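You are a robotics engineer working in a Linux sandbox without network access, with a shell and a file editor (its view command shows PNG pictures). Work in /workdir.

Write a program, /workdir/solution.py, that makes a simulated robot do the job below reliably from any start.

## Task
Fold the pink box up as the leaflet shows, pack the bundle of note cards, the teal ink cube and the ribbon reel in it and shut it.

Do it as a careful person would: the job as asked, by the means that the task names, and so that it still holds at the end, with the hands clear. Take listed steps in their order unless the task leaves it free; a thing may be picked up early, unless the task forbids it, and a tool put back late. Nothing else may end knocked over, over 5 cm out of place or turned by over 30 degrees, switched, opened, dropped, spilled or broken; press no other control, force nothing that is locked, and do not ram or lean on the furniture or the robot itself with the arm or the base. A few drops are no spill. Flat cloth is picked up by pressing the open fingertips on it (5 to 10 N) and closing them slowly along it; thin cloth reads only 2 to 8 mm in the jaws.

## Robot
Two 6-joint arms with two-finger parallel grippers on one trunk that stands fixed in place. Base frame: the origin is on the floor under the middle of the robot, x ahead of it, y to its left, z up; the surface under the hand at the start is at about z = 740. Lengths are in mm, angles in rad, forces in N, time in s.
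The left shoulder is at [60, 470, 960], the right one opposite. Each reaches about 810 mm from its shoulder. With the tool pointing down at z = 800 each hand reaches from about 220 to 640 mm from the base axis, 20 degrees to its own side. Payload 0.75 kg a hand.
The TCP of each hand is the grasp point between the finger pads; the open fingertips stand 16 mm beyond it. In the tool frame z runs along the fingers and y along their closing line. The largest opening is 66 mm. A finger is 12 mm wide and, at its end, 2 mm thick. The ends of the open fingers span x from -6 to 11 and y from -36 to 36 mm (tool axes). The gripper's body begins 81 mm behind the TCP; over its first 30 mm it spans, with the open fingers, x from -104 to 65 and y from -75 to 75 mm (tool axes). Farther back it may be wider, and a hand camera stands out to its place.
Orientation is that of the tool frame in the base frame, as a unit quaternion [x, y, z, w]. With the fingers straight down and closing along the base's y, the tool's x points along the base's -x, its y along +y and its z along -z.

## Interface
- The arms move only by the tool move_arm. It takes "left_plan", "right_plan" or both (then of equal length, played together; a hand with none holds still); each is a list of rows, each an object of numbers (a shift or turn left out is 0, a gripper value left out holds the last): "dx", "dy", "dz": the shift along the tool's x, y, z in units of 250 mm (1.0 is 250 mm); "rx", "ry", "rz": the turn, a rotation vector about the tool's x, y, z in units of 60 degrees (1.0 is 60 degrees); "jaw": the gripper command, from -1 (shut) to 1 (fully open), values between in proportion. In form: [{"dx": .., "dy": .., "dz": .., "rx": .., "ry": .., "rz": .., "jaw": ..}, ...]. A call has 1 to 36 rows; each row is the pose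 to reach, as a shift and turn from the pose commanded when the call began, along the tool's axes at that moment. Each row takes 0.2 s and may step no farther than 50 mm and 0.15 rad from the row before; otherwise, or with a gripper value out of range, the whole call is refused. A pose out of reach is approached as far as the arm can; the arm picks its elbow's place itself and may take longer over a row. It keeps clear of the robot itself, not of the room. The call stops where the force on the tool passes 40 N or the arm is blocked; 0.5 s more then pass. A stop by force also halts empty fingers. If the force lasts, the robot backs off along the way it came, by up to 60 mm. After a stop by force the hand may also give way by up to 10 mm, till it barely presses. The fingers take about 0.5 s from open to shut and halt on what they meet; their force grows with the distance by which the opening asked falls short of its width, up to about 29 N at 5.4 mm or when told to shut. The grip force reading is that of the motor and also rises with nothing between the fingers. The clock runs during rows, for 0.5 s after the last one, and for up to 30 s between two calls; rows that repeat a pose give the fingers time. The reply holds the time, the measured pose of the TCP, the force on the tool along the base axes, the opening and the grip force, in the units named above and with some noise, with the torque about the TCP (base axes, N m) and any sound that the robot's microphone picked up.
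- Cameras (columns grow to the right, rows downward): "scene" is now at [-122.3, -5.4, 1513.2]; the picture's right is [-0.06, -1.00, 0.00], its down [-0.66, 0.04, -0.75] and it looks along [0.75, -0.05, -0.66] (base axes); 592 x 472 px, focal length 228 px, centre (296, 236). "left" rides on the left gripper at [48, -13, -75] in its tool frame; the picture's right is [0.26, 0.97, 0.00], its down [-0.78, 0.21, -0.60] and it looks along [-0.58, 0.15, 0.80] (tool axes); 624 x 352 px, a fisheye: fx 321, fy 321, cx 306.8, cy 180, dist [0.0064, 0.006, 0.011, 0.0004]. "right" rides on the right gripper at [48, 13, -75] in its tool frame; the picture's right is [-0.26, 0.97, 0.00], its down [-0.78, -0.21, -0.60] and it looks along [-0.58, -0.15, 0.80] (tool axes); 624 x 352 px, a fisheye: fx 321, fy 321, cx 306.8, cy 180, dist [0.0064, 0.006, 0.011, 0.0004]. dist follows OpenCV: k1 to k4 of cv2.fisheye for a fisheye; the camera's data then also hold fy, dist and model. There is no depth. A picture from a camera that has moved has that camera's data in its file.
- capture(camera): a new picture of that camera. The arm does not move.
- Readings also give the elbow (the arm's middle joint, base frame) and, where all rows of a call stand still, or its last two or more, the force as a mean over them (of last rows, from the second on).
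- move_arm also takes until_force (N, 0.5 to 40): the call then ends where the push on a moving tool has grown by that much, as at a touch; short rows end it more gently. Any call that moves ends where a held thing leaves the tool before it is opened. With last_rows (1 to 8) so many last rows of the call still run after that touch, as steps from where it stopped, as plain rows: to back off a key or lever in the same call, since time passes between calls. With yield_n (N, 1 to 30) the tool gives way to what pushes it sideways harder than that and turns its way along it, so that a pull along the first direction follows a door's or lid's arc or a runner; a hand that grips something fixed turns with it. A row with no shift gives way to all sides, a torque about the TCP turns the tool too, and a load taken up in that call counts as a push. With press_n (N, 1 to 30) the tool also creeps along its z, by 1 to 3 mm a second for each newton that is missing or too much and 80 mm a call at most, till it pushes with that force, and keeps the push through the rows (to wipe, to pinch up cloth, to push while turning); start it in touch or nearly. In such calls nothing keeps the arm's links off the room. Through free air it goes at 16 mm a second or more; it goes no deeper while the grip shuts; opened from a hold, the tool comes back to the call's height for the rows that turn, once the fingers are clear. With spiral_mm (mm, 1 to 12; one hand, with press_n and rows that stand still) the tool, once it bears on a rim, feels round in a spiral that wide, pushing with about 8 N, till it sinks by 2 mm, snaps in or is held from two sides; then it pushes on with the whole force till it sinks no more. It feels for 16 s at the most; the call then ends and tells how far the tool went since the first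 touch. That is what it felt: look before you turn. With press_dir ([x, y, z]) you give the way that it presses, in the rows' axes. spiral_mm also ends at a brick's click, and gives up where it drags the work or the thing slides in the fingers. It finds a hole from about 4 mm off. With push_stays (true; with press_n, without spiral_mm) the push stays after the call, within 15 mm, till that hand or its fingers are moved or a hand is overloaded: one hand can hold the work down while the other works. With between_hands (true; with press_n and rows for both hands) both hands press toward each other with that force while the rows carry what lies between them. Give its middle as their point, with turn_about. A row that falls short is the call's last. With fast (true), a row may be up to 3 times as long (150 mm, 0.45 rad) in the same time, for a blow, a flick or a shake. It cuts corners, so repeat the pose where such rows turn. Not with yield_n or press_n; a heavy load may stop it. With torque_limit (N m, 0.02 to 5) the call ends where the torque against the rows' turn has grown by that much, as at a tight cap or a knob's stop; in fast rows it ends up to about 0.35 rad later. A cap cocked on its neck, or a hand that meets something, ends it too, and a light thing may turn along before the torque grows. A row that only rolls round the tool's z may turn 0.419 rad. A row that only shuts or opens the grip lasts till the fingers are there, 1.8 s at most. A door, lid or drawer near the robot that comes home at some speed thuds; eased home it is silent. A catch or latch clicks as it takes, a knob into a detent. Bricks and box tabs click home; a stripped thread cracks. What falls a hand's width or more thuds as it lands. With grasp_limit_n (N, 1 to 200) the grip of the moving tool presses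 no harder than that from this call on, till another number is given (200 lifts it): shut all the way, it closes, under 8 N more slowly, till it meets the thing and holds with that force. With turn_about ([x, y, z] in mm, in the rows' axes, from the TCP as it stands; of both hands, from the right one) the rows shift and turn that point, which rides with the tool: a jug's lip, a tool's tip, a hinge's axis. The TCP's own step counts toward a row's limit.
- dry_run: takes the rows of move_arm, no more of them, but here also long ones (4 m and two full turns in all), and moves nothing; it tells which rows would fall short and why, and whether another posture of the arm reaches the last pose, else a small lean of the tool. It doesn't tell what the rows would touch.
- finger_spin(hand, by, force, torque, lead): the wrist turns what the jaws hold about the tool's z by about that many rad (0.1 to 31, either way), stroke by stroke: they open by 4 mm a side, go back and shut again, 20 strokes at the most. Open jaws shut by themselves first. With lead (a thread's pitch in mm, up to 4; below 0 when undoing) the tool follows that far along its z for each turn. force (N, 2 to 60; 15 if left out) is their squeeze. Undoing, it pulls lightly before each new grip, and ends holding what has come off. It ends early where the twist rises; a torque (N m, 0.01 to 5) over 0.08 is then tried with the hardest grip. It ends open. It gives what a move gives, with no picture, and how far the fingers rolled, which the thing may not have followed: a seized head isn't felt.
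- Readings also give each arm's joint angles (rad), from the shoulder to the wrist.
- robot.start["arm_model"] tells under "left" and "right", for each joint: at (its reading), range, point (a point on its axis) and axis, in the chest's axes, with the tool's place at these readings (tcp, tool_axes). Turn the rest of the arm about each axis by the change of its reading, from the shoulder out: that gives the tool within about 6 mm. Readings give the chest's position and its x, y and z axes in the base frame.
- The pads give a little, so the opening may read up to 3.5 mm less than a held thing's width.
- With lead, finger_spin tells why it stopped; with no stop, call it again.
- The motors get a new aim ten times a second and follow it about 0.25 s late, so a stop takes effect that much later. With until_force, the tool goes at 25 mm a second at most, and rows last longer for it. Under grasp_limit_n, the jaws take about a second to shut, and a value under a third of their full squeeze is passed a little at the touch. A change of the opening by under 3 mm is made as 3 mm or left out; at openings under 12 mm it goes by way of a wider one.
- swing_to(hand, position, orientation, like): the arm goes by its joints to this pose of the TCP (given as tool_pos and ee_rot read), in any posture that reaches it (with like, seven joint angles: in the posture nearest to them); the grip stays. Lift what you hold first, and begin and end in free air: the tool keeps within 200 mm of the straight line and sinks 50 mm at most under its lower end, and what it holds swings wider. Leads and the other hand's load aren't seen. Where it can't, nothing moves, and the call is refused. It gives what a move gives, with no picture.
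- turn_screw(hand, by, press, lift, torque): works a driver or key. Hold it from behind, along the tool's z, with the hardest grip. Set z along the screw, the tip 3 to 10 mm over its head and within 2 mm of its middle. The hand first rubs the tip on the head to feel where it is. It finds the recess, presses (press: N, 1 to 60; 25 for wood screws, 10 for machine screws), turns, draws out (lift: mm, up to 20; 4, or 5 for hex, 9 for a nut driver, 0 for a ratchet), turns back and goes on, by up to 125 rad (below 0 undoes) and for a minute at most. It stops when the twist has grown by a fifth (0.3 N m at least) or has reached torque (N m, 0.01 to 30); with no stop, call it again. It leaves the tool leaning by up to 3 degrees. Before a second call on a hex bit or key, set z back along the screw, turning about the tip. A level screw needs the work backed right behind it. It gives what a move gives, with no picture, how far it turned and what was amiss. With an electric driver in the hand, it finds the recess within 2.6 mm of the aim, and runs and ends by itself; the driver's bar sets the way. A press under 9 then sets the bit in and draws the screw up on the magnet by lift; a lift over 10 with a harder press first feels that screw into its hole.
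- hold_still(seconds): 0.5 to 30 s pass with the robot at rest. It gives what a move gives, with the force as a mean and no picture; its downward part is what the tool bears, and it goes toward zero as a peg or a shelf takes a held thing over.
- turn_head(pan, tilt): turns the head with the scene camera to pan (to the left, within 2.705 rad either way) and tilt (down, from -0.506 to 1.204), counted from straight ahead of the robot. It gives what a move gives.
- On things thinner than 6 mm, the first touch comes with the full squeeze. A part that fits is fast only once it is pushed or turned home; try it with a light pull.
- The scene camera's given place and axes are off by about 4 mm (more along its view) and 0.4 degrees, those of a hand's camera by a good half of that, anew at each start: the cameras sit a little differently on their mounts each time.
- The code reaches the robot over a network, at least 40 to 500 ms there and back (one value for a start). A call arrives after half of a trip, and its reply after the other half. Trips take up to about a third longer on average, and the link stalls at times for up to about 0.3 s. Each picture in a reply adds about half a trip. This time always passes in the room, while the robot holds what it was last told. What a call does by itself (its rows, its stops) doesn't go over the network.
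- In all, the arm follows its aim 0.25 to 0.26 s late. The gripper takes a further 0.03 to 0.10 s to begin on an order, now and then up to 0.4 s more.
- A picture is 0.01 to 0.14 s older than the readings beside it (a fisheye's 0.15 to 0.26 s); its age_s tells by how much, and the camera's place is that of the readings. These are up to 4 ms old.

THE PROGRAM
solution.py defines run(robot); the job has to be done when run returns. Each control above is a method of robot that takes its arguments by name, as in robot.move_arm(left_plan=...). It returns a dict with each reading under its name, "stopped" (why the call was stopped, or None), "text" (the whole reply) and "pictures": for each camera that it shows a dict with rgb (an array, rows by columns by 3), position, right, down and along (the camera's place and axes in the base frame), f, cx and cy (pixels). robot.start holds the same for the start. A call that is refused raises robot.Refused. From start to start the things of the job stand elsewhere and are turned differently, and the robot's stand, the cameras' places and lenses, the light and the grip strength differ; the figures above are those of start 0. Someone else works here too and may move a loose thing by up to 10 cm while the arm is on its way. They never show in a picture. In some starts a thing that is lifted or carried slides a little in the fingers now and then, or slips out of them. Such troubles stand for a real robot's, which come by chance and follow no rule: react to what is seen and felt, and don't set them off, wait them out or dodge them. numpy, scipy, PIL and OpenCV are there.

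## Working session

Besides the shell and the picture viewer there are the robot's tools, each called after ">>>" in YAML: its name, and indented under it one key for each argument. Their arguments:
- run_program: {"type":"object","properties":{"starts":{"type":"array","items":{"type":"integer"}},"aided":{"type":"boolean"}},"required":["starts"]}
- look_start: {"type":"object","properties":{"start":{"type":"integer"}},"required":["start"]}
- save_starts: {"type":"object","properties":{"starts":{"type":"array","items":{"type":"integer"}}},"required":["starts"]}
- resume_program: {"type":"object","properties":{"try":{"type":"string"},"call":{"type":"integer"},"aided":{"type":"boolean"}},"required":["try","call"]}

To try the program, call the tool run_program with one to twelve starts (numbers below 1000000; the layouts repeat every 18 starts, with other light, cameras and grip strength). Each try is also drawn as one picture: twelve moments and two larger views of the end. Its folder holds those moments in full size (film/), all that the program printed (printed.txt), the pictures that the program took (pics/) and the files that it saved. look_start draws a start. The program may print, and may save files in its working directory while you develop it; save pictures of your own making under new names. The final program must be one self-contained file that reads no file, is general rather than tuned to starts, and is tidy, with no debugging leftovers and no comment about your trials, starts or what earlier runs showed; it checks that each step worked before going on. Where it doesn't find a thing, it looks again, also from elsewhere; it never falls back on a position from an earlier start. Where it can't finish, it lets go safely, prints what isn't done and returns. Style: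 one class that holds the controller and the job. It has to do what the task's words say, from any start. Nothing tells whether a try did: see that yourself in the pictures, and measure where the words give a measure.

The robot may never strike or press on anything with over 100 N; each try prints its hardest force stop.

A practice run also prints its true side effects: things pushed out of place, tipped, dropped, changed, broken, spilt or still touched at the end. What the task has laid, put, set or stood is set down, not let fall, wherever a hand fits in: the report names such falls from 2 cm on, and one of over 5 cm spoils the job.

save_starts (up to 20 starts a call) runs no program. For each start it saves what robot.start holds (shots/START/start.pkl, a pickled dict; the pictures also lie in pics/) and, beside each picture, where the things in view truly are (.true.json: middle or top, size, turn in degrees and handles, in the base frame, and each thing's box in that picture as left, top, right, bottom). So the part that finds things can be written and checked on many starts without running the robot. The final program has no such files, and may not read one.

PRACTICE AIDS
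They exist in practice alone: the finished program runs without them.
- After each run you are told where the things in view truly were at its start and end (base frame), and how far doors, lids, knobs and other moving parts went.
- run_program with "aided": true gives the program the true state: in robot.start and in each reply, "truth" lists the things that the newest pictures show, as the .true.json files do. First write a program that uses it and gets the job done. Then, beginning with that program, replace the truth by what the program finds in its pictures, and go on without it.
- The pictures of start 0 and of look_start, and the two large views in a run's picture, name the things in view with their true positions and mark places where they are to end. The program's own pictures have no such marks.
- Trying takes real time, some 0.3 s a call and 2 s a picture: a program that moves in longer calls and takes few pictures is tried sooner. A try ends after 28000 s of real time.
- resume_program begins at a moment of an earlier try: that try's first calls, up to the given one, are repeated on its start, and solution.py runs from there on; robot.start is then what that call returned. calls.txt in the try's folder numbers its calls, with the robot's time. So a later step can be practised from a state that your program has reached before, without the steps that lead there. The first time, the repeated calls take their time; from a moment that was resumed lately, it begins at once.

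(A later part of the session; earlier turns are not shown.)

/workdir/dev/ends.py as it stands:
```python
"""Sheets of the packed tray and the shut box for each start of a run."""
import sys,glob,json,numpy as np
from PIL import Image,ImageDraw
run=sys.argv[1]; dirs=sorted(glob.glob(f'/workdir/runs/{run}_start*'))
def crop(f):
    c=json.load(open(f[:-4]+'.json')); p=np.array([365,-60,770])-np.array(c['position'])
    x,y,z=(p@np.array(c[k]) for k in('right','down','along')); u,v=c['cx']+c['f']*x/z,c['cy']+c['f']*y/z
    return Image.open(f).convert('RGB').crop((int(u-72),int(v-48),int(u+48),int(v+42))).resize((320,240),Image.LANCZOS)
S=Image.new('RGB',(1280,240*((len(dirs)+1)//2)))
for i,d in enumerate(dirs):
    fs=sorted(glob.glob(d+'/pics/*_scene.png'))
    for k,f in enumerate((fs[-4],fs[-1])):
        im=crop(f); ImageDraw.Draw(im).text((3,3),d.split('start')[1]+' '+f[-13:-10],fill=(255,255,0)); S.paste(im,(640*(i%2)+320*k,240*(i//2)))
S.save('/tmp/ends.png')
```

View /tmp/ends.png

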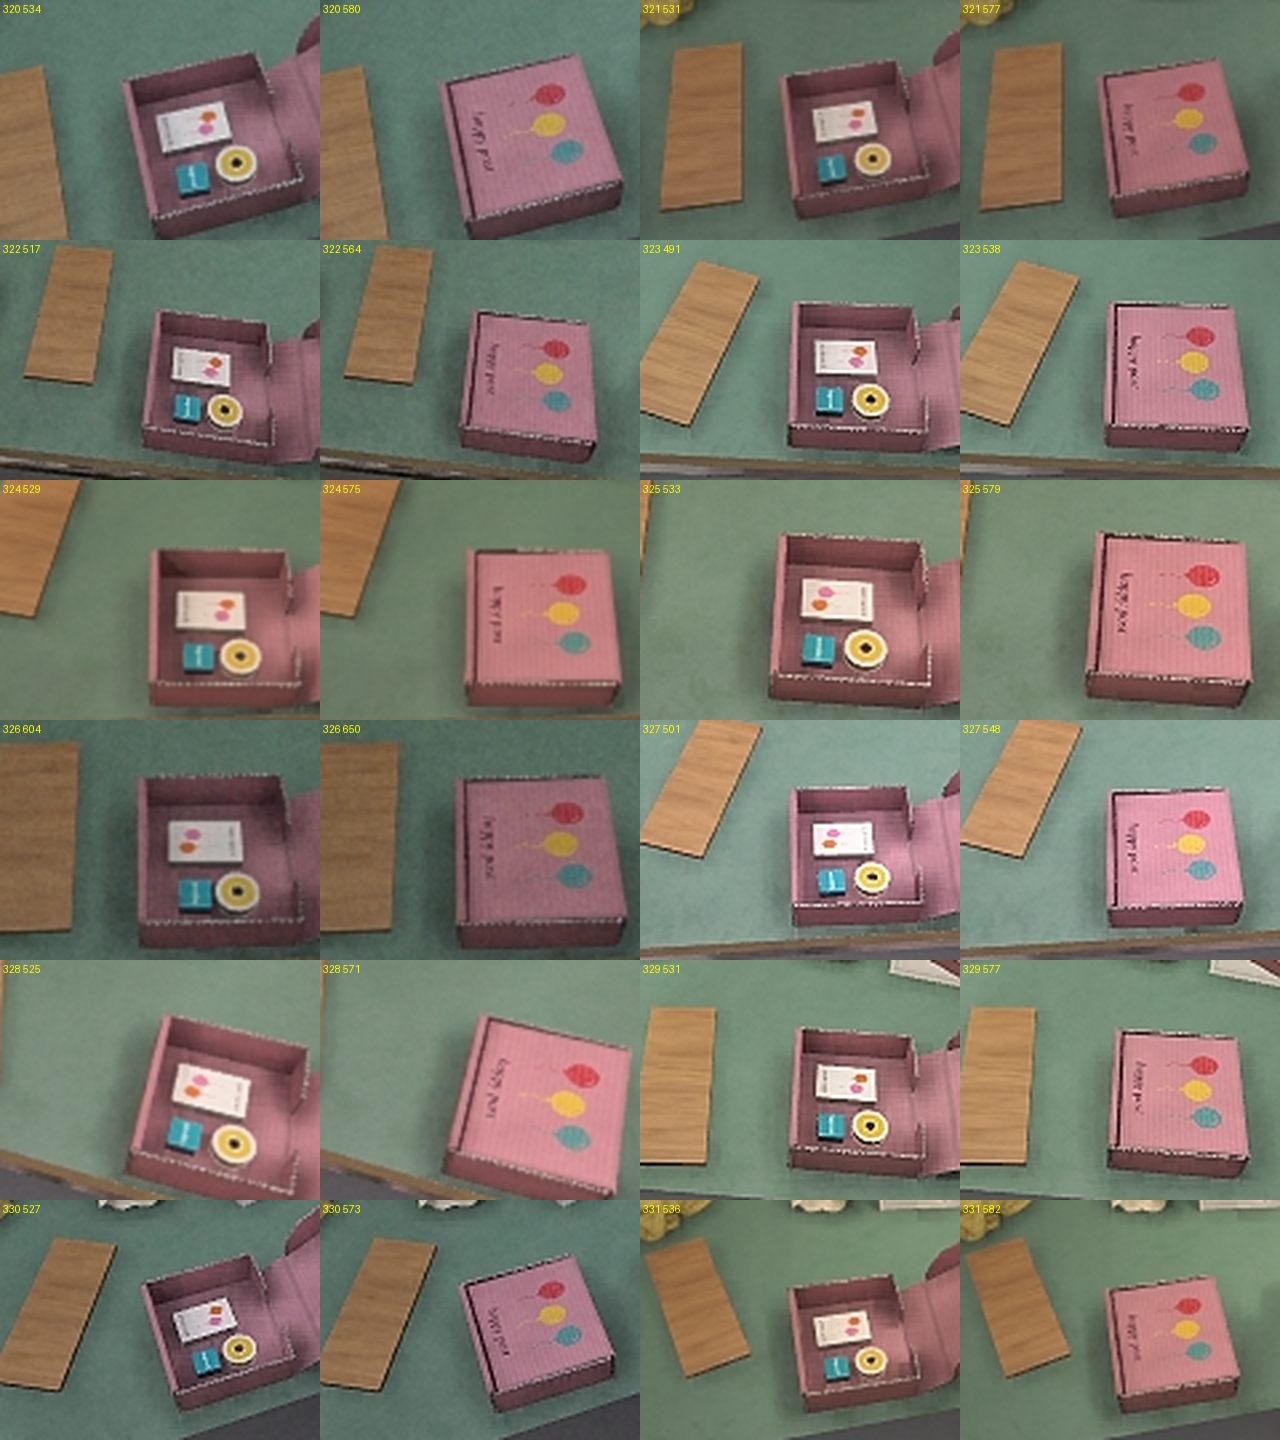

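>>> run_program:
  starts: [332,333,334,335,336,337,404,405,406,407,408,409]

```text
start 332: the program ran to its end; ended at 1205 s after 528 calls; force stops 0; side effects: none; picture: runs/112_start332/film.png
truly, at the start (base frame, mm): pink box middle [418.0, -72.0, 741.0], turned 173.0 degrees; bundle of note cards middle [489.0, 217.0, 757.0], turned -92.0 degrees; pink box inside top [418.0, -74.0, 743.0], turned 173.0 degrees; teal ink cube middle [397.0, 220.0, 757.0], turned -92.0 degrees; ribbon reel middle [321.0, 222.0, 757.0], turned -92.0 degrees; pink box right side middle [300.0, -58.0, 741.0], turned to 0.0 degrees (shut 90.0, open 0.0); order board middle [411.0, 219.0, 744.0], turned -92.0 degrees; pink box right front ear middle [313.0, 49.0, 741.0], turned to -0.0 degrees (shut 90.0, open 0.0); pink box right back ear middle [288.0, -165.0, 741.0], turned to 0.0 degrees (shut 90.0, open 0.0); pink box front wall middle [431.0, 35.0, 741.0], turned to -0.0 degrees (shut 90.0, open 0.0); pink box back wall middle [405.0, -180.0, 741.0], turned to -0.0 degrees (shut 90.0, open 0.0); pink box inner wall middle [438.0, 94.0, 741.0], turned to -0.0 degrees (shut 90.0, open 0.0); pink box wall top middle [434.0, 65.0, 741.0], turned to -0.0 degrees (shut 90.0, open 0.0); pink box left side middle [535.0, -86.0, 741.0], turned to 0.0 degrees (shut 90.0, open 0.0); pink box left front ear middle [548.0, 21.0, 741.0], turned to -0.0 degrees (shut 90.0, open 0.0); pink box left back ear middle [522.0, -193.0, 741.0], turned to 0.0 degrees (shut 90.0, open 0.0)
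truly, at the end (base frame, mm): pink box middle [348.0, -81.0, 741.0], turned 179.0 degrees; bundle of note cards middle [379.0, -69.0, 751.0], turned 180.0 degrees; teal ink cube middle [313.0, -48.0, 751.0], turned -180.0 degrees; folded yellow t-shirt middle [431.0, 461.0, 792.0], turned -90.0 degrees; folded yellow t-shirt middle [437.0, 455.0, 771.0], turned -89.0 degrees; folded yellow t-shirt middle [440.0, 459.0, 750.0], turned -91.0 degrees; order board middle [411.0, 219.0, 744.0], turned -92.0 degrees; teal letter peg middle [457.0, -717.0, 762.0], turned -90.0 degrees; purple letter peg middle [523.0, -717.0, 762.0], turned -90.0 degrees; brown letter peg middle [457.0, -758.0, 762.0], turned -90.0 degrees; pink box back wall middle [346.0, -164.0, 768.0], turned to 87.7 degrees (shut 90.0, open 0.0); yellow letter peg middle [523.0, -758.0, 762.0], turned -90.0 degrees; red letter peg middle [457.0, -798.0, 762.0], turned -90.0 degrees; letter rack middle [490.0, -798.0, 749.0], turned -90.0 degrees; grey letter peg middle [523.0, -798.0, 762.0], turned -90.0 degrees; pink letter peg middle [457.0, -838.0, 762.0], turned -90.0 degrees
truly, parts that move: pink box right side turns from 90 (shut) to 0 (open) degrees: 0 at the start, 0 to 146.9 on the way, 89.6 at the end; pink box right front ear turns from 90 (shut) to 0 (open) degrees: -0 at the start, -27.9 to 147.1 on the way, 89.6 at the end; pink box right back ear turns from 90 (shut) to 0 (open) degrees: 0 at the start, -27.9 to 146.2 on the way, 89.5 at the end; pink box front wall turns from 90 (shut) to 0 (open) degrees: -0 at the start, -1.9 to 90.7 on the way, 89.6 at the end; pink box back wall turns from 90 (shut) to 0 (open) degrees: -0 at the start, -0.8 to 90.5 on the way, 87.7 at the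 end; pink box inner wall turns from 90 (shut) to 0 (open) degrees: -0 at the start, -1.4 to 109 on the way, 98.5 at the end; pink box wall top turns from 90 (shut) to 0 (open) degrees: -0 at the start, -0.2 to 97.1 on the way, 80.8 at the end; pink box left side turns from 90 (shut) to 0 (open) degrees: 0 at the start, 0 to 143.5 on the way, 89.6 at the end
The box is folded, packed and shut.

start 333: the program ran to its end; ended at 1277 s after 531 calls; force stops 0; side effects: none; picture: runs/112_start333/film.png
truly, at the start (base frame, mm): pink box middle [447.0, -171.0, 741.0], turned -166.0 degrees; bundle of note cards middle [493.0, 171.0, 757.0], turned -89.0 degrees; pink box inside top [447.0, -172.0, 743.0], turned -166.0 degrees; teal ink cube middle [401.0, 170.0, 757.0], turned -89.0 degrees; ribbon reel middle [325.0, 169.0, 757.0], turned -89.0 degrees; order board middle [415.0, 170.0, 744.0], turned -89.0 degrees; pink box right front ear middle [306.0, -96.0, 741.0], turned to -0.0 degrees (shut 90.0, open 0.0); pink box right side middle [332.0, -200.0, 741.0], turned to 0.0 degrees (shut 90.0, open 0.0); pink box inner wall middle [405.0, -8.0, 741.0], turned to -0.0 degrees (shut 90.0, open 0.0); folded yellow t-shirt middle [431.0, 361.0, 792.0], turned -90.0 degrees; folded yellow t-shirt middle [437.0, 355.0, 771.0], turned -89.0 degrees; pink box wall top middle [412.0, -37.0, 741.0], turned to -0.0 degrees (shut 90.0, open 0.0); pink box front wall middle [420.0, -66.0, 741.0], turned to -0.0 degrees (shut 90.0, open 0.0); folded yellow t-shirt middle [440.0, 359.0, 750.0], turned -91.0 degrees; pink box right back ear middle [359.0, -304.0, 741.0], turned to 0.0 degrees (shut 90.0, open 0.0); pink box left front ear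 middle [534.0, -37.0, 741.0], turned to -0.0 degrees (shut 90.0, open 0.0)
truly, at the end (base frame, mm): pink box middle [344.0, -79.0, 741.0], turned 179.0 degrees; bundle of note cards middle [376.0, -69.0, 751.0], turned 178.0 degrees; teal ink cube middle [311.0, -47.0, 751.0], turned 175.0 degrees; folded yellow t-shirt middle [431.0, 361.0, 792.0], turned -90.0 degrees; folded yellow t-shirt middle [437.0, 355.0, 771.0], turned -89.0 degrees; folded yellow t-shirt middle [440.0, 359.0, 750.0], turned -91.0 degrees; order board middle [415.0, 170.0, 744.0], turned -89.0 degrees; teal letter peg middle [457.0, -817.0, 762.0], turned -90.0 degrees; pink box leaflet middle [751.0, -462.0, 873.0], turned -92.0 degrees; purple letter peg middle [523.0, -817.0, 762.0], turned -90.0 degrees; pink box lid middle [344.0, -86.0, 791.0], turned to 94.6 degrees (shut 90.0, open 0.0); pink box wall top middle [345.0, -1.0, 795.0], turned to 79.0 degrees (shut 90.0, open 0.0); brown letter peg middle [457.0, -857.0, 762.0], turned -90.0 degrees; pink box right front ear middle [283.0, 1.0, 768.0], turned to 89.6 degrees (shut 90.0, open 0.0); pink box front wall middle [346.0, 3.0, 768.0], turned to 89.6 degrees (shut 90.0, open 0.0)
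truly, parts that move: pink box right front ear turns from 90 (shut) to 0 (open) degrees: -0 at the start, -28 to 147.6 on the way, 89.6 at the end; pink box right side turns from 90 (shut) to 0 (open) degrees: 0 at the start, 0 to 146.9 on the way, 89.6 at the end; pink box inner wall turns from 90 (shut) to 0 (open) degrees: -0 at the start, -1.4 to 110.1 on the way, 100.1 at the end; pink box wall top turns from 90 (shut) to 0 (open) degrees: -0 at the start, -0.3 to 97.1 on the way, 79 at the end; pink box front wall turns from 90 (shut) to 0 (open) degrees: -0 at the start, -2 to 90.7 on the way, 89.6 at the end; pink box right back ear turns from 90 (shut) to 0 (open) degrees: 0 at the start, -27.9 to 146.9 on the way, 89.5 at the end; pink box left front ear turns from 90 (shut) to 0 (open) degrees: -0 at the start, -19.5 to 144 on the way, 89.6 at the end; pink box back wall turns from 90 (shut) to 0 (open) degrees: -0 at the start, -0.5 to 90.5 on the way, 87.8 at the end
The box is folded, packed and shut.

start 334: the program ran to its end; ended at 1271 s after 549 calls; force stops 0; side effects: none; picture: runs/112_start334/film.png
truly, at the start (base frame, mm): pink box middle [367.0, -301.0, 741.0], turned 176.0 degrees; bundle of note cards middle [473.0, 83.0, 757.0], turned -86.0 degrees; pink box inside top [367.0, -302.0, 743.0], turned 176.0 degrees; teal ink cube middle [381.0, 77.0, 757.0], turned -86.0 degrees; ribbon reel middle [305.0, 71.0, 757.0], turned -86.0 degrees; order board middle [395.0, 78.0, 744.0], turned -86.0 degrees; pink box front wall middle [374.0, -193.0, 741.0], turned to -0.0 degrees (shut 90.0, open 0.0); pink box right side middle [249.0, -293.0, 741.0], turned to 0.0 degrees (shut 90.0, open 0.0); pink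 box wall top middle [376.0, -163.0, 741.0], turned to -0.0 degrees (shut 90.0, open 0.0); folded yellow t-shirt middle [381.0, 311.0, 792.0], turned -90.0 degrees; pink box right front ear middle [256.0, -186.0, 741.0], turned to -0.0 degrees (shut 90.0, open 0.0); folded yellow t-shirt middle [387.0, 305.0, 771.0], turned -89.0 degrees; pink box inner wall middle [378.0, -133.0, 741.0], turned to -0.0 degrees (shut 90.0, open 0.0); pink box back wall middle [360.0, -409.0, 741.0], turned to -0.0 degrees (shut 90.0, open 0.0); pink box left side middle [485.0, -308.0, 741.0], turned to 0.0 degrees (shut 90.0, open 0.0); pink box left front ear middle [492.0, -201.0, 741.0], turned to -0.0 degrees (shut 90.0, open 0.0)
truly, at the end (base frame, mm): pink box middle [354.0, -89.0, 741.0], turned -180.0 degrees; bundle of note cards middle [385.0, -77.0, 751.0], turned -179.0 degrees; teal ink cube middle [319.0, -57.0, 751.0], turned 179.0 degrees; folded yellow t-shirt middle [381.0, 311.0, 792.0], turned -90.0 degrees; folded yellow t-shirt middle [387.0, 305.0, 771.0], turned -89.0 degrees; folded yellow t-shirt middle [390.0, 309.0, 750.0], turned -91.0 degrees; pink box back wall middle [354.0, -172.0, 768.0], turned to 87.7 degrees (shut 90.0, open 0.0); order board middle [395.0, 77.0, 744.0], turned -86.0 degrees; pink box leaflet middle [759.0, -502.0, 873.0], turned -90.0 degrees; pink box lid middle [354.0, -96.0, 792.0], turned to 94.1 degrees (shut 90.0, open 0.0); teal letter peg middle [407.0, -867.0, 762.0], turned -90.0 degrees; pink box wall top middle [354.0, -10.0, 795.0], turned to 79.7 degrees (shut 90.0, open 0.0); pink box right lid wing middle [267.0, -94.0, 771.0], turned to 89.1 degrees (shut 90.0, open 0.0)
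truly, parts that move: pink box front wall turns from 90 (shut) to 0 (open) degrees: -0 at the start, -1.7 to 90.8 on the way, 89.6 at the end; pink box right side turns from 90 (shut) to 0 (open) degrees: 0 at the start, 0 to 147.2 on the way, 89.6 at the end; pink box wall top turns from 90 (shut) to 0 (open) degrees: -0 at the start, -0.6 to 97 on the way, 79.7 at the end; pink box right front ear turns from 90 (shut) to 0 (open) degrees: -0 at the start, -29.2 to 146.8 on the way, 89.6 at the end; pink box inner wall turns from 90 (shut) to 0 (open) degrees: -0 at the start, -1.6 to 110.1 on the way, 99.6 at the end; pink box back wall turns from 90 (shut) to 0 (open) degrees: -0 at the start, -0.4 to 90.5 on the way, 87.7 at the end; pink box left side turns from 90 (shut) to 0 (open) degrees: 0 at the start, 0 to 144.1 on the way, 89.6 at the end; pink box left front ear turns from 90 (shut) to 0 (open) degrees: -0 at the start, -21.6 to 144.4 on the way, 89.6 at the end
The box is folded, packed and shut.

start 335: the program ran to its end; ended at 1311 s after 513 calls; force stops 0; side effects: none; picture: runs/112_start335/film.png
truly, at the start (base frame, mm): pink box middle [363.0, -128.0, 741.0], turned -166.0 degrees; bundle of note cards middle [544.0, 159.0, 757.0], turned -107.0 degrees; pink box inside top [364.0, -130.0, 743.0], turned -166.0 degrees; teal ink cube middle [456.0, 185.0, 757.0], turned -107.0 degrees; ribbon reel middle [383.0, 207.0, 757.0], turned -107.0 degrees; pink box right side middle [249.0, -157.0, 741.0], turned to 0.0 degrees (shut 90.0, open 0.0); pink box back wall middle [390.0, -233.0, 741.0], turned to -0.0 degrees (shut 90.0, open 0.0); pink box right back ear middle [275.0, -262.0, 741.0], turned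 to 0.0 degrees (shut 90.0, open 0.0); pink box front wall middle [337.0, -23.0, 741.0], turned to -0.0 degrees (shut 90.0, open 0.0); pink box right front ear middle [223.0, -53.0, 741.0], turned to -0.0 degrees (shut 90.0, open 0.0); pink box wall top middle [329.0, 6.0, 741.0], turned to -0.0 degrees (shut 90.0, open 0.0); pink box left side middle [478.0, -99.0, 741.0], turned to 0.0 degrees (shut 90.0, open 0.0); pink box inner wall middle [322.0, 34.0, 741.0], turned to -0.0 degrees (shut 90.0, open 0.0); order board middle [469.0, 181.0, 744.0], turned -107.0 degrees; pink box left back ear middle [504.0, -204.0, 741.0], turned to 0.0 degrees (shut 90.0, open 0.0); folded yellow t-shirt middle [381.0, 411.0, 792.0], turned -90.0 degrees
truly, at the end (base frame, mm): pink box middle [355.0, -79.0, 741.0], turned 178.0 degrees; bundle of note cards middle [387.0, -67.0, 751.0], turned 177.0 degrees; teal ink cube middle [320.0, -44.0, 751.0], turned 178.0 degrees; folded yellow t-shirt middle [381.0, 411.0, 792.0], turned -90.0 degrees; folded yellow t-shirt middle [387.0, 405.0, 771.0], turned -89.0 degrees; folded yellow t-shirt middle [390.0, 409.0, 750.0], turned -91.0 degrees; order board middle [471.0, 181.0, 744.0], turned -107.0 degrees; teal letter peg middle [407.0, -767.0, 762.0], turned -90.0 degrees; purple letter peg middle [473.0, -767.0, 762.0], turned -90.0 degrees; pink box back wall middle [352.0, -161.0, 768.0], turned to 87.9 degrees (shut 90.0, open 0.0); brown letter peg middle [407.0, -807.0, 762.0], turned -90.0 degrees; pink box right back ear middle [290.0, -155.0, 768.0], turned to 89.5 degrees (shut 90.0, open 0.0); yellow letter peg middle [473.0, -807.0, 762.0], turned -90.0 degrees; pink box leaflet middle [732.0, -369.0, 873.0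], turned -100.0 degrees; red letter peg middle [407.0, -847.0, 762.0], turned -90.0 degrees; pink box wall top middle [357.0, 0.0, 795.0], turned to 79.5 degrees (shut 90.0, open 0.0)
truly, parts that move: pink box right side turns from 90 (shut) to 0 (open) degrees: 0 at the start, 0 to 146.8 on the way, 89.7 at the end; pink box back wall turns from 90 (shut) to 0 (open) degrees: -0 at the start, -0.4 to 90.5 on the way, 87.9 at the end; pink box right back ear turns from 90 (shut) to 0 (open) degrees: 0 at the start, -27.9 to 147 on the way, 89.5 at the end; pink box front wall turns from 90 (shut) to 0 (open) degrees: -0 at the start, -2.7 to 90.8 on the way, 89.6 at the end; pink box right front ear turns from 90 (shut) to 0 (open) degrees: -0 at the start, -27.9 to 146.1 on the way, 89.6 at the end; pink box wall top turns from 90 (shut) to 0 (open) degrees: -0 at the start, -0.7 to 97.1 on the way, 79.5 at the end; pink box left side turns from 90 (shut) to 0 (open) degrees: 0 at the start, 0 to 142.7 on the way, 89.7 at the end; pink box inner wall turns from 90 (shut) to 0 (open) degrees: -0 at the start, -1.5 to 109.6 on the way, 99.6 at the end
The box is folded, packed and shut.

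start 336: the program ran to its end; ended at 1463 s after 585 calls; force stops 0; side effects: none; picture: runs/112_start336/film.png
truly, at the start (base frame, mm): pink box middle [354.0, 5.0, 741.0], turned -156.0 degrees; bundle of note cards middle [515.0, 237.0, 757.0], turned -111.0 degrees; pink box inside top [355.0, 3.0, 743.0], turned -156.0 degrees; teal ink cube middle [429.0, 269.0, 757.0], turned -111.0 degrees; ribbon reel middle [358.0, 296.0, 757.0], turned -111.0 degrees; folded yellow t-shirt middle [381.0, 511.0, 792.0], turned -90.0 degrees; folded yellow t-shirt middle [387.0, 505.0, 771.0], turned -89.0 degrees; order board middle [442.0, 264.0, 744.0], turned -111.0 degrees; pink box right side middle [246.0, -42.0, 741.0], turned to -0.0 degrees (shut 90.0, open 0.0); folded yellow t-shirt middle [390.0, 509.0, 750.0], turned -91.0 degrees; pink box right back ear middle [289.0, -141.0, 741.0], turned to 0.0 degrees (shut 90.0, open 0.0); pink box back wall middle [398.0, -94.0, 741.0], turned to -0.0 degrees (shut 90.0, open 0.0); pink box right front ear middle [203.0, 56.0, 741.0], turned to -0.0 degrees (shut 90.0, open 0.0); pink box front wall middle [311.0, 104.0, 741.0], turned to -0.0 degrees (shut 90.0, open 0.0); pink box wall top middle [299.0, 131.0, 741.0], turned to -0.0 degrees (shut 90.0, open 0.0); pink box left front ear middle [419.0, 151.0, 741.0], turned to -0.0 degrees (shut 90.0, open 0.0)
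truly, at the end (base frame, mm): pink box middle [351.0, -87.0, 741.0], turned 180.0 degrees; bundle of note cards middle [381.0, -78.0, 751.0], turned -180.0 degrees; teal ink cube middle [315.0, -60.0, 751.0], turned -179.0 degrees; folded yellow t-shirt middle [381.0, 511.0, 792.0], turned -90.0 degrees; folded yellow t-shirt middle [387.0, 505.0, 771.0], turned -89.0 degrees; folded yellow t-shirt middle [390.0, 509.0, 750.0], turned -91.0 degrees; teal letter peg middle [407.0, -667.0, 762.0], turned -90.0 degrees; order board middle [442.0, 264.0, 744.0], turned -111.0 degrees; purple letter peg middle [473.0, -667.0, 762.0], turned -90.0 degrees; brown letter peg middle [407.0, -707.0, 762.0], turned -90.0 degrees; yellow letter peg middle [473.0, -707.0, 762.0], turned -90.0 degrees; red letter peg middle [407.0, -747.0, 762.0], turned -90.0 degrees; grey letter peg middle [473.0, -747.0, 762.0], turned -90.0 degrees; letter rack middle [440.0, -747.0, 749.0], turned -90.0 degrees; pink letter peg middle [407.0, -788.0, 762.0], turned -90.0 degrees; orange letter peg middle [473.0, -788.0, 762.0], turned -90.0 degrees
truly, parts that move: pink box right side turns from 90 (shut) to 0 (open) degrees: -0 at the start, -0 to 145.4 on the way, 89.6 at the end; pink box right back ear turns from 90 (shut) to 0 (open) degrees: 0 at the start, -25.2 to 147.7 on the way, 89.6 at the end; pink box back wall turns from 90 (shut) to 0 (open) degrees: -0 at the start, -0.4 to 90.5 on the way, 87.7 at the end; pink box right front ear turns from 90 (shut) to 0 (open) degrees: -0 at the start, -25.2 to 146.5 on the way, 89.6 at the end; pink box front wall turns from 90 (shut) to 0 (open) degrees: -0 at the start, -3 to 90.9 on the way, 89.6 at the end; pink box wall top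 turns from 90 (shut) to 0 (open) degrees: -0 at the start, -0.3 to 97.1 on the way, 79.3 at the end; pink box left front ear turns from 90 (shut) to 0 (open) degrees: -0 at the start, -16.2 to 143.6 on the way, 89.6 at the end; pink box inner wall turns from 90 (shut) to 0 (open) degrees: -0 at the start, -1.5 to 109.3 on the way, 99.8 at the end
roll in the inner wall: the tabs have not clicked home
The box is folded, packed and shut.

start 337: the program ran to its end; ended at 1263 s after 540 calls; force stops 0; side effects: none; picture: runs/112_start337/film.png
truly, at the start (base frame, mm): pink box middle [381.0, -105.0, 741.0], turned 169.0 degrees; bundle of note cards middle [337.0, 164.0, 757.0], turned 107.0 degrees; pink box inside top [381.0, -107.0, 743.0], turned 169.0 degrees; teal ink cube middle [425.0, 191.0, 757.0], turned 107.0 degrees; ribbon reel middle [498.0, 214.0, 757.0], turned 107.0 degrees; order board middle [412.0, 187.0, 744.0], turned 107.0 degrees; folded yellow t-shirt middle [381.0, 411.0, 792.0], turned -90.0 degrees; folded yellow t-shirt middle [387.0, 405.0, 771.0], turned -89.0 degrees; folded yellow t-shirt middle [390.0, 409.0, 750.0], turned -91.0 degrees; pink box inner wall middle [414.0, 59.0, 741.0], turned to -0.0 degrees (shut 90.0, open 0.0); pink box right side middle [265.0, -83.0, 741.0], turned to 0.0 degrees (shut 90.0, open 0.0); pink box right back ear middle [245.0, -188.0, 741.0], turned to 0.0 degrees (shut 90.0, open 0.0); pink box wall top middle [408.0, 30.0, 741.0], turned to -0.0 degrees (shut 90.0, open 0.0); pink box right front ear middle [286.0, 23.0, 741.0], turned to -0.0 degrees (shut 90.0, open 0.0); pink box back wall middle [360.0, -212.0, 741.0], turned to -0.0 degrees (shut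 90.0, open 0.0); pink box front wall middle [402.0, 1.0, 741.0], turned to -0.0 degrees (shut 90.0, open 0.0)
truly, at the end (base frame, mm): pink box middle [353.0, -70.0, 741.0], turned 178.0 degrees; bundle of note cards middle [385.0, -56.0, 751.0], turned -2.0 degrees; teal ink cube middle [320.0, -33.0, 751.0], turned 0.0 degrees; folded yellow t-shirt middle [381.0, 411.0, 792.0], turned -90.0 degrees; folded yellow t-shirt middle [387.0, 405.0, 771.0], turned -89.0 degrees; folded yellow t-shirt middle [390.0, 409.0, 750.0], turned -91.0 degrees; order board middle [411.0, 187.0, 744.0], turned 108.0 degrees; pink box leaflet middle [685.0, -377.0, 873.0], turned -109.0 degrees; teal letter peg middle [407.0, -767.0, 762.0], turned -90.0 degrees; purple letter peg middle [473.0, -767.0, 762.0], turned -90.0 degrees; pink box back wall middle [350.0, -152.0, 768.0], turned to 87.7 degrees (shut 90.0, open 0.0); pink box right back ear middle [288.0, -146.0, 768.0], turned to 89.5 degrees (shut 90.0, open 0.0); brown letter peg middle [407.0, -807.0, 762.0], turned -90.0 degrees; yellow letter peg middle [473.0, -807.0, 762.0], turned -90.0 degrees; red letter peg middle [407.0, -847.0, 762.0], turned -90.0 degrees; pink box wall top middle [356.0, 9.0, 795.0], turned to 80.1 degrees (shut 90.0, open 0.0)
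truly, parts that move: pink box inner wall turns from 90 (shut) to 0 (open) degrees: -0 at the start, -1.4 to 109.6 on the way, 99.1 at the end; pink box right side turns from 90 (shut) to 0 (open) degrees: 0 at the start, 0 to 146.8 on the way, 89.6 at the end; pink box right back ear turns from 90 (shut) to 0 (open) degrees: 0 at the start, -27.9 to 147.1 on the way, 89.5 at the end; pink box wall top turns from 90 (shut) to 0 (open) degrees: -0 at the start, -0.7 to 97 on the way, 80.1 at the end; pink box right front ear turns from 90 (shut) to 0 (open) degrees: -0 at the start, -27.9 to 146.5 on the way, 89.6 at the end; pink box back wall turns from 90 (shut) to 0 (open) degrees: -0 at the start, -0.7 to 90.5 on the way, 87.7 at the end; pink box front wall turns from 90 (shut) to 0 (open) degrees: -0 at the start, -2.5 to 90.8 on the way, 89.6 at the end; pink box right lid wing turns from 90 (shut) to 0 (open) degrees: 0 at the start, 0 to 151.7 on the way, 88.6 at the end
The box is folded, packed and shut.

start 404: the program ran to its end; ended at 1207 s after 529 calls; force stops 0; side effects: none; picture: runs/112_start404/film.png
truly, at the start (base frame, mm): pink box middle [418.0, -72.0, 741.0], turned 173.0 degrees; bundle of note cards middle [489.0, 217.0, 757.0], turned -92.0 degrees; pink box inside top [418.0, -74.0, 743.0], turned 173.0 degrees; teal ink cube middle [397.0, 220.0, 757.0], turned -92.0 degrees; ribbon reel middle [321.0, 222.0, 757.0], turned -92.0 degrees; folded yellow t-shirt middle [431.0, 461.0, 792.0], turned -90.0 degrees; folded yellow t-shirt middle [437.0, 455.0, 771.0], turned -89.0 degrees; order board middle [411.0, 219.0, 744.0], turned -92.0 degrees; pink box right side middle [300.0, -58.0, 741.0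], turned to 0.0 degrees (shut 90.0, open 0.0); folded yellow t-shirt middle [440.0, 459.0, 750.0], turned -91.0 degrees; pink box right back ear middle [288.0, -165.0, 741.0], turned to 0.0 degrees (shut 90.0, open 0.0); pink box right front ear middle [313.0, 49.0, 741.0], turned to -0.0 degrees (shut 90.0, open 0.0); pink box back wall middle [405.0, -180.0, 741.0], turned to -0.0 degrees (shut 90.0, open 0.0); pink box right lid wing middle [286.0, -272.0, 741.0], turned to 0.0 degrees (shut 90.0, open 0.0); pink box inner wall middle [438.0, 94.0, 741.0], turned to -0.0 degrees (shut 90.0, open 0.0); pink box front wall middle [431.0, 35.0, 741.0], turned to -0.0 degrees (shut 90.0, open 0.0)
truly, at the end (base frame, mm): pink box middle [346.0, -76.0, 741.0], turned -179.0 degrees; bundle of note cards middle [379.0, -64.0, 751.0], turned -180.0 degrees; teal ink cube middle [310.0, -47.0, 751.0], turned -178.0 degrees; folded yellow t-shirt middle [431.0, 461.0, 792.0], turned -90.0 degrees; folded yellow t-shirt middle [437.0, 455.0, 771.0], turned -89.0 degrees; folded yellow t-shirt middle [440.0, 459.0, 750.0], turned -91.0 degrees; order board middle [411.0, 219.0, 744.0], turned -92.0 degrees; teal letter peg middle [457.0, -717.0, 762.0], turned -90.0 degrees; purple letter peg middle [523.0, -717.0, 762.0], turned -90.0 degrees; brown letter peg middle [457.0, -758.0, 762.0], turned -90.0 degrees; pink box back wall middle [347.0, -158.0, 768.0], turned to 87.7 degrees (shut 90.0, open 0.0); yellow letter peg middle [523.0, -758.0, 762.0], turned -90.0 degrees; red letter peg middle [457.0, -798.0, 762.0], turned -90.0 degrees; letter rack middle [490.0, -798.0, 749.0], turned -90.0 degrees; grey letter peg middle [523.0, -798.0, 762.0], turned -90.0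 degrees; pink letter peg middle [457.0, -838.0, 762.0], turned -90.0 degrees
truly, parts that move: pink box right side turns from 90 (shut) to 0 (open) degrees: 0 at the start, 0 to 146.2 on the way, 89.6 at the end; pink box right back ear turns from 90 (shut) to 0 (open) degrees: 0 at the start, -27.6 to 146.2 on the way, 89.6 at the end; pink box right front ear turns from 90 (shut) to 0 (open) degrees: -0 at the start, -27.6 to 147.9 on the way, 89.6 at the end; pink box back wall turns from 90 (shut) to 0 (open) degrees: -0 at the start, -0.9 to 90.5 on the way, 87.7 at the end; pink box right lid wing turns from 90 (shut) to 0 (open) degrees: 0 at the start, 0 to 153.1 on the way, 89.1 at the end; pink box inner wall turns from 90 (shut) to 0 (open) degrees: -0 at the start, -1.5 to 110 on the way, 99.5 at the end; pink box front wall turns from 90 (shut) to 0 (open) degrees: -0 at the start, -2.1 to 90.8 on the way, 89.6 at the end; pink box wall top turns from 90 (shut) to 0 (open) degrees: -0 at the start, -0.3 to 97.1 on the way, 79.6 at the end
The box is folded, packed and shut.

start 405: the program ran to its end; ended at 1201 s after 522 calls; force stops 0; side effects: none; picture: runs/112_start405/film.png
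truly, at the start (base frame, mm): pink box middle [447.0, -171.0, 741.0], turned -166.0 degrees; bundle of note cards middle [493.0, 171.0, 757.0], turned -89.0 degrees; pink box inside top [447.0, -172.0, 743.0], turned -166.0 degrees; teal ink cube middle [401.0, 170.0, 757.0], turned -89.0 degrees; ribbon reel middle [325.0, 169.0, 757.0], turned -89.0 degrees; order board middle [415.0, 170.0, 744.0], turned -89.0 degrees; folded yellow t-shirt middle [431.0, 361.0, 792.0], turned -90.0 degrees; folded yellow t-shirt middle [437.0, 355.0, 771.0], turned -89.0 degrees; folded yellow t-shirt middle [440.0, 359.0, 750.0], turned -91.0 degrees; pink box inner wall middle [405.0, -8.0, 741.0], turned to -0.0 degrees (shut 90.0, open 0.0); pink box right front ear middle [306.0, -96.0, 741.0], turned to -0.0 degrees (shut 90.0, open 0.0); pink box wall top middle [412.0, -37.0, 741.0], turned to -0.0 degrees (shut 90.0, open 0.0); pink box right side middle [332.0, -200.0, 741.0], turned to 0.0 degrees (shut 90.0, open 0.0); pink box front wall middle [420.0, -66.0, 741.0], turned to -0.0 degrees (shut 90.0, open 0.0); pink box left front ear middle [534.0, -37.0, 741.0], turned to -0.0 degrees (shut 90.0, open 0.0); pink box right back ear middle [359.0, -304.0, 741.0], turned to 0.0 degrees (shut 90.0, open 0.0)
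truly, at the end (base frame, mm): pink box middle [339.0, -70.0, 741.0], turned 178.0 degrees; bundle of note cards middle [374.0, -61.0, 751.0], turned 178.0 degrees; teal ink cube middle [307.0, -34.0, 751.0], turned 176.0 degrees; folded yellow t-shirt middle [431.0, 361.0, 792.0], turned -90.0 degrees; folded yellow t-shirt middle [437.0, 355.0, 771.0], turned -89.0 degrees; folded yellow t-shirt middle [440.0, 359.0, 750.0], turned -91.0 degrees; order board middle [415.0, 170.0, 744.0], turned -89.0 degrees; teal letter peg middle [457.0, -817.0, 762.0], turned -90.0 degrees; pink box leaflet middle [751.0, -462.0, 873.0], turned -92.0 degrees; pink box wall top middle [342.0, 8.0, 795.0], turned to 79.7 degrees (shut 90.0, open 0.0); purple letter peg middle [523.0, -817.0, 762.0], turned -90.0 degrees; pink box right front ear middle [279.0, 10.0, 768.0], turned to 89.6 degrees (shut 90.0, open 0.0); pink box front wall middle [342.0, 11.0, 768.0], turned to 89.6 degrees (shut 90.0, open 0.0); pink box lid middle [339.0, -78.0, 792.0], turned to 94.1 degrees (shut 90.0, open 0.0); pink box inner wall middle [342.0, 4.0, 770.0], turned to 99.5 degrees (shut 90.0, open 0.0); brown letter peg middle [457.0, -857.0, 762.0], turned -90.0 degrees
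truly, parts that move: pink box inner wall turns from 90 (shut) to 0 (open) degrees: -0 at the start, -1.5 to 109.1 on the way, 99.5 at the end; pink box right front ear turns from 90 (shut) to 0 (open) degrees: -0 at the start, -27.9 to 146.4 on the way, 89.6 at the end; pink box wall top turns from 90 (shut) to 0 (open) degrees: -0 at the start, -0.3 to 97.1 on the way, 79.7 at the end; pink box right side turns from 90 (shut) to 0 (open) degrees: 0 at the start, 0 to 146.7 on the way, 89.6 at the end; pink box front wall turns from 90 (shut) to 0 (open) degrees: -0 at the start, -2.3 to 90.7 on the way, 89.6 at the end; pink box left front ear turns from 90 (shut) to 0 (open) degrees: -0 at the start, -14.8 to 145 on the way, 89.6 at the end; pink box right back ear turns from 90 (shut) to 0 (open) degrees: 0 at the start, -27.9 to 146.9 on the way, 89.5 at the end; pink box back wall turns from 90 (shut) to 0 (open) degrees: -0 at the start, -0.7 to 90.5 on the way, 87.7 at the end
The box is folded, packed and shut.

start 406: the program ran to its end; ended at 1320 s after 577 calls; force stops 0; side effects: none; picture: runs/112_start406/film.png
truly, at the start (base frame, mm): pink box middle [367.0, -301.0, 741.0], turned 176.0 degrees; bundle of note cards middle [473.0, 83.0, 757.0], turned -86.0 degrees; pink box inside top [367.0, -302.0, 743.0], turned 176.0 degrees; teal ink cube middle [381.0, 77.0, 757.0], turned -86.0 degrees; ribbon reel middle [305.0, 71.0, 757.0], turned -86.0 degrees; pink box front wall middle [374.0, -193.0, 741.0], turned to -0.0 degrees (shut 90.0, open 0.0); pink box left front ear middle [492.0, -201.0, 741.0], turned to -0.0 degrees (shut 90.0, open 0.0); pink box wall top middle [376.0, -163.0, 741.0], turned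 to -0.0 degrees (shut 90.0, open 0.0); pink box left side middle [485.0, -308.0, 741.0], turned to 0.0 degrees (shut 90.0, open 0.0); pink box inner wall middle [378.0, -133.0, 741.0], turned to -0.0 degrees (shut 90.0, open 0.0); pink box right front ear middle [256.0, -186.0, 741.0], turned to -0.0 degrees (shut 90.0, open 0.0); pink box right side middle [249.0, -293.0, 741.0], turned to 0.0 degrees (shut 90.0, open 0.0); pink box back wall middle [360.0, -409.0, 741.0], turned to -0.0 degrees (shut 90.0, open 0.0); pink box left back ear middle [478.0, -415.0, 741.0], turned to 0.0 degrees (shut 90.0, open 0.0); pink box right back ear middle [243.0, -401.0, 741.0], turned to 0.0 degrees (shut 90.0, open 0.0); order board middle [395.0, 78.0, 744.0], turned -86.0 degrees
truly, at the end (base frame, mm): pink box middle [352.0, -84.0, 741.0], turned 178.0 degrees; bundle of note cards middle [382.0, -73.0, 751.0], turned 177.0 degrees; teal ink cube middle [315.0, -51.0, 751.0], turned 178.0 degrees; folded yellow t-shirt middle [381.0, 311.0, 792.0], turned -90.0 degrees; folded yellow t-shirt middle [387.0, 305.0, 771.0], turned -89.0 degrees; folded yellow t-shirt middle [390.0, 309.0, 750.0], turned -91.0 degrees; pink box back wall middle [349.0, -167.0, 768.0], turned to 87.7 degrees (shut 90.0, open 0.0); order board middle [395.0, 77.0, 744.0], turned -86.0 degrees; pink box leaflet middle [759.0, -502.0, 873.0], turned -90.0 degrees; pink box lid middle [352.0, -92.0, 792.0], turned to 94.1 degrees (shut 90.0, open 0.0); teal letter peg middle [407.0, -867.0, 762.0], turned -90.0 degrees; pink box wall top middle [354.0, -6.0, 795.0], turned to 80.2 degrees (shut 90.0, open 0.0)
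truly, parts that move: pink box front wall turns from 90 (shut) to 0 (open) degrees: -0 at the start, -2.2 to 91 on the way, 89.6 at the end; pink box left front ear turns from 90 (shut) to 0 (open) degrees: -0 at the start, -19.5 to 143.2 on the way, 89.6 at the end; pink box wall top turns from 90 (shut) to 0 (open) degrees: -0 at the start, -0.7 to 97.2 on the way, 80.2 at the end; pink box left side turns from 90 (shut) to 0 (open) degrees: 0 at the start, 0 to 143.4 on the way, 89.6 at the end; pink box inner wall turns from 90 (shut) to 0 (open) degrees: -0 at the start, -1.4 to 110.4 on the way, 98.9 at the end; pink box right front ear turns from 90 (shut) to 0 (open) degrees: -0 at the start, -27.9 to 147 on the way, 89.6 at the end; pink box right side turns from 90 (shut) to 0 (open) degrees: 0 at the start, 0 to 146.9 on the way, 89.6 at the end; pink box back wall turns from 90 (shut) to 0 (open) degrees: -0 at the start, -0.5 to 90.5 on the way, 87.7 at the end
The box is folded, packed and shut.

start 407: the program ran to its end; ended at 1230 s after 527 calls; force stops 0; side effects: none; picture: runs/112_start407/film.png
truly, at the start (base frame, mm): pink box middle [363.0, -128.0, 741.0], turned -166.0 degrees; bundle of note cards middle [544.0, 159.0, 757.0], turned -107.0 degrees; pink box inside top [364.0, -130.0, 743.0], turned -166.0 degrees; teal ink cube middle [456.0, 185.0, 757.0], turned -107.0 degrees; ribbon reel middle [383.0, 207.0, 757.0], turned -107.0 degrees; pink box front wall middle [337.0, -23.0, 741.0], turned to -0.0 degrees (shut 90.0, open 0.0); pink box wall top middle [329.0, 6.0, 741.0], turned to -0.0 degrees (shut 90.0, open 0.0); pink box right side middle [249.0, -157.0, 741.0], turned to 0.0 degrees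 (shut 90.0, open 0.0); pink box right front ear middle [223.0, -53.0, 741.0], turned to -0.0 degrees (shut 90.0, open 0.0); folded yellow t-shirt middle [381.0, 411.0, 792.0], turned -90.0 degrees; pink box inner wall middle [322.0, 34.0, 741.0], turned to -0.0 degrees (shut 90.0, open 0.0); pink box left side middle [478.0, -99.0, 741.0], turned to 0.0 degrees (shut 90.0, open 0.0); pink box back wall middle [390.0, -233.0, 741.0], turned to -0.0 degrees (shut 90.0, open 0.0); pink box left front ear middle [451.0, 5.0, 741.0], turned to -0.0 degrees (shut 90.0, open 0.0); order board middle [469.0, 181.0, 744.0], turned -107.0 degrees; folded yellow t-shirt middle [387.0, 405.0, 771.0], turned -89.0 degrees
truly, at the end (base frame, mm): pink box middle [354.0, -78.0, 741.0], turned 178.0 degrees; bundle of note cards middle [385.0, -64.0, 751.0], turned 178.0 degrees; teal ink cube middle [320.0, -44.0, 751.0], turned 178.0 degrees; folded yellow t-shirt middle [381.0, 411.0, 792.0], turned -90.0 degrees; folded yellow t-shirt middle [387.0, 405.0, 771.0], turned -89.0 degrees; folded yellow t-shirt middle [390.0, 410.0, 750.0], turned -91.0 degrees; order board middle [470.0, 181.0, 744.0], turned -107.0 degrees; teal letter peg middle [407.0, -767.0, 762.0], turned -90.0 degrees; purple letter peg middle [473.0, -767.0, 762.0], turned -90.0 degrees; pink box back wall middle [351.0, -161.0, 768.0], turned to 87.7 degrees (shut 90.0, open 0.0); brown letter peg middle [407.0, -807.0, 762.0], turned -90.0 degrees; yellow letter peg middle [473.0, -807.0, 762.0], turned -90.0 degrees; pink box leaflet middle [732.0, -369.0, 873.0], turned -100.0 degrees; red letter peg middle [407.0, -847.0, 762.0], turned -90.0 degrees; pink box wall top middle [356.0, 0.0, 795.0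], turned to 79.7 degrees (shut 90.0, open 0.0); grey letter peg middle [473.0, -847.0, 762.0], turned -90.0 degrees
truly, parts that move: pink box front wall turns from 90 (shut) to 0 (open) degrees: -0 at the start, -3 to 90.9 on the way, 89.6 at the end; pink box wall top turns from 90 (shut) to 0 (open) degrees: -0 at the start, -1.2 to 97.1 on the way, 79.7 at the end; pink box right side turns from 90 (shut) to 0 (open) degrees: 0 at the start, 0 to 146.7 on the way, 89.6 at the end; pink box right front ear turns from 90 (shut) to 0 (open) degrees: -0 at the start, -27.9 to 146.6 on the way, 89.6 at the end; pink box inner wall turns from 90 (shut) to 0 (open) degrees: -0 at the start, -1.6 to 109.9 on the way, 99.4 at the end; pink box left side turns from 90 (shut) to 0 (open) degrees: 0 at the start, 0 to 144.1 on the way, 89.6 at the end; pink box back wall turns from 90 (shut) to 0 (open) degrees: -0 at the start, -1.8 to 90.5 on the way, 87.7 at the end; pink box left front ear turns from 90 (shut) to 0 (open) degrees: -0 at the start, -21.5 to 142.8 on the way, 89.6 at the end
The box is folded, packed and shut.

start 408: the program ran to its end; ended at 1304 s after 574 calls; force stops 0; side effects: none; picture: runs/112_start408/film.png
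truly, at the start (base frame, mm): pink box middle [354.0, 5.0, 741.0], turned -156.0 degrees; bundle of note cards middle [515.0, 237.0, 757.0], turned -111.0 degrees; pink box inside top [355.0, 3.0, 743.0], turned -156.0 degrees; teal ink cube middle [429.0, 269.0, 757.0], turned -111.0 degrees; ribbon reel middle [358.0, 296.0, 757.0], turned -111.0 degrees; pink box back wall middle [398.0, -94.0, 741.0], turned to -0.0 degrees (shut 90.0, open 0.0); folded yellow t-shirt middle [381.0, 511.0, 792.0], turned -90.0 degrees; pink box right side middle [246.0, -42.0, 741.0], turned to -0.0 degrees (shut 90.0, open 0.0); pink box front wall middle [311.0, 104.0, 741.0], turned to -0.0 degrees (shut 90.0, open 0.0); pink box left side middle [463.0, 52.0, 741.0], turned to 0.0 degrees (shut 90.0, open 0.0); folded yellow t-shirt middle [387.0, 505.0, 771.0], turned -89.0 degrees; pink box right back ear middle [289.0, -141.0, 741.0], turned to 0.0 degrees (shut 90.0, open 0.0); pink box wall top middle [299.0, 131.0, 741.0], turned to -0.0 degrees (shut 90.0, open 0.0); pink box left back ear middle [505.0, -46.0, 741.0], turned to 0.0 degrees (shut 90.0, open 0.0); order board middle [442.0, 264.0, 744.0], turned -111.0 degrees; pink box right front ear middle [203.0, 56.0, 741.0], turned to -0.0 degrees (shut 90.0, open 0.0)
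truly, at the end (base frame, mm): pink box middle [354.0, -96.0, 741.0], turned -178.0 degrees; bundle of note cards middle [386.0, -91.0, 751.0], turned -178.0 degrees; teal ink cube middle [320.0, -68.0, 751.0], turned -177.0 degrees; folded yellow t-shirt middle [381.0, 511.0, 792.0], turned -90.0 degrees; folded yellow t-shirt middle [387.0, 505.0, 771.0], turned -89.0 degrees; folded yellow t-shirt middle [390.0, 509.0, 750.0], turned -91.0 degrees; teal letter peg middle [407.0, -667.0, 762.0], turned -90.0 degrees; order board middle [442.0, 264.0, 744.0], turned -111.0 degrees; purple letter peg middle [473.0, -667.0, 762.0], turned -90.0 degrees; brown letter peg middle [407.0, -707.0, 762.0], turned -90.0 degrees; yellow letter peg middle [473.0, -707.0, 762.0], turned -90.0 degrees; red letter peg middle [407.0, -747.0, 762.0], turned -90.0 degrees; grey letter peg middle [473.0, -747.0, 762.0], turned -90.0 degrees; letter rack middle [440.0, -747.0, 749.0], turned -90.0 degrees; pink letter peg middle [407.0, -788.0, 762.0], turned -90.0 degrees; orange letter peg middle [473.0, -788.0, 762.0], turned -90.0 degrees
truly, parts that move: pink box back wall turns from 90 (shut) to 0 (open) degrees: -0 at the start, -0.5 to 90.5 on the way, 87.7 at the end; pink box right side turns from 90 (shut) to 0 (open) degrees: -0 at the start, -0 to 145.8 on the way, 89.6 at the end; pink box front wall turns from 90 (shut) to 0 (open) degrees: -0 at the start, -2.2 to 90.9 on the way, 89.6 at the end; pink box left side turns from 90 (shut) to 0 (open) degrees: 0 at the start, 0 to 143.8 on the way, 89.6 at the end; pink box right back ear turns from 90 (shut) to 0 (open) degrees: 0 at the start, -26.3 to 146.8 on the way, 89.6 at the end; pink box wall top turns from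 90 (shut) to 0 (open) degrees: -0 at the start, -0.3 to 97.2 on the way, 79.5 at the end; pink box left back ear turns from 90 (shut) to 0 (open) degrees: 0 at the start, -20.8 to 147.1 on the way, 89.6 at the end; pink box right front ear turns from 90 (shut) to 0 (open) degrees: -0 at the start, -26.3 to 147.3 on the way, 89.6 at the end
roll in the inner wall: the tabs have not clicked home
The box is folded, packed and shut.

start 409: the program ran to its end; ended at 1378 s after 538 calls; force stops 0; side effects: none; picture: runs/112_start409/film.png
truly, at the start (base frame, mm): pink box middle [381.0, -105.0, 741.0], turned 169.0 degrees; bundle of note cards middle [337.0, 164.0, 757.0], turned 107.0 degrees; pink box inside top [381.0, -107.0, 743.0], turned 169.0 degrees; teal ink cube middle [425.0, 191.0, 757.0], turned 107.0 degrees; ribbon reel middle [498.0, 214.0, 757.0], turned 107.0 degrees; pink box right side middle [265.0, -83.0, 741.0], turned to 0.0 degrees (shut 90.0, open 0.0); pink box back wall middle [360.0, -212.0, 741.0], turned to -0.0 degrees (shut 90.0, open 0.0); folded yellow t-shirt middle [381.0, 411.0, 792.0], turned -90.0 degrees; pink box right back ear middle [245.0, -188.0, 741.0], turned to 0.0 degrees (shut 90.0, open 0.0); pink box front wall middle [402.0, 1.0, 741.0], turned to -0.0 degrees (shut 90.0, open 0.0); pink box right front ear middle [286.0, 23.0, 741.0], turned to -0.0 degrees (shut 90.0, open 0.0); folded yellow t-shirt middle [387.0, 405.0, 771.0], turned -89.0 degrees; pink box left side middle [497.0, -128.0, 741.0], turned to 0.0 degrees (shut 90.0, open 0.0); order board middle [412.0, 187.0, 744.0], turned 107.0 degrees; pink box wall top middle [408.0, 30.0, 741.0], turned to -0.0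 degrees (shut 90.0, open 0.0); pink box left back ear middle [476.0, -234.0, 741.0], turned to 0.0 degrees (shut 90.0, open 0.0)
truly, at the end (base frame, mm): pink box middle [353.0, -78.0, 741.0], turned 180.0 degrees; bundle of note cards middle [386.0, -67.0, 751.0], turned 0.0 degrees; teal ink cube middle [318.0, -49.0, 751.0], turned 1.0 degrees; folded yellow t-shirt middle [381.0, 411.0, 792.0], turned -90.0 degrees; folded yellow t-shirt middle [387.0, 405.0, 771.0], turned -89.0 degrees; folded yellow t-shirt middle [390.0, 409.0, 750.0], turned -91.0 degrees; order board middle [412.0, 187.0, 744.0], turned 107.0 degrees; pink box leaflet middle [685.0, -377.0, 873.0], turned -109.0 degrees; teal letter peg middle [407.0, -767.0, 762.0], turned -90.0 degrees; pink box back wall middle [353.0, -161.0, 768.0], turned to 87.7 degrees (shut 90.0, open 0.0); purple letter peg middle [473.0, -767.0, 762.0], turned -90.0 degrees; pink box right back ear middle [291.0, -157.0, 768.0], turned to 89.5 degrees (shut 90.0, open 0.0); brown letter peg middle [407.0, -807.0, 762.0], turned -90.0 degrees; yellow letter peg middle [473.0, -807.0, 762.0], turned -90.0 degrees; pink box lid middle [353.0, -85.0, 792.0], turned to 94.1 degrees (shut 90.0, open 0.0); red letter peg middle [407.0, -847.0, 762.0], turned -90.0 degrees
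truly, parts that move: pink box right side turns from 90 (shut) to 0 (open) degrees: 0 at the start, 0 to 147 on the way, 89.6 at the end; pink box back wall turns from 90 (shut) to 0 (open) degrees: -0 at the start, -0.6 to 90.5 on the way, 87.7 at the end; pink box right back ear turns from 90 (shut) to 0 (open) degrees: 0 at the start, -28.2 to 145.9 on the way, 89.5 at the end; pink box front wall turns from 90 (shut) to 0 (open) degrees: -0 at the start, -2.7 to 90.7 on the way, 89.6 at the end; pink box right front ear turns from 90 (shut) to 0 (open) degrees: -0 at the start, -28.2 to 145.1 on the way, 89.6 at the end; pink box left side turns from 90 (shut) to 0 (open) degrees: 0 at the start, 0 to 144.2 on the way, 89.6 at the end; pink box wall top turns from 90 (shut) to 0 (open) degrees: -0 at the start, -1.2 to 97.4 on the way, 80.3 at the end; pink box left back ear turns from 90 (shut) to 0 (open) degrees: 0 at the start, -21.7 to 147 on the way, 89.5 at the end
The box is folded, packed and shut.
```

```bash
cd /workdir; python3 dev/ends.py 112
```

```text
(no output)
```

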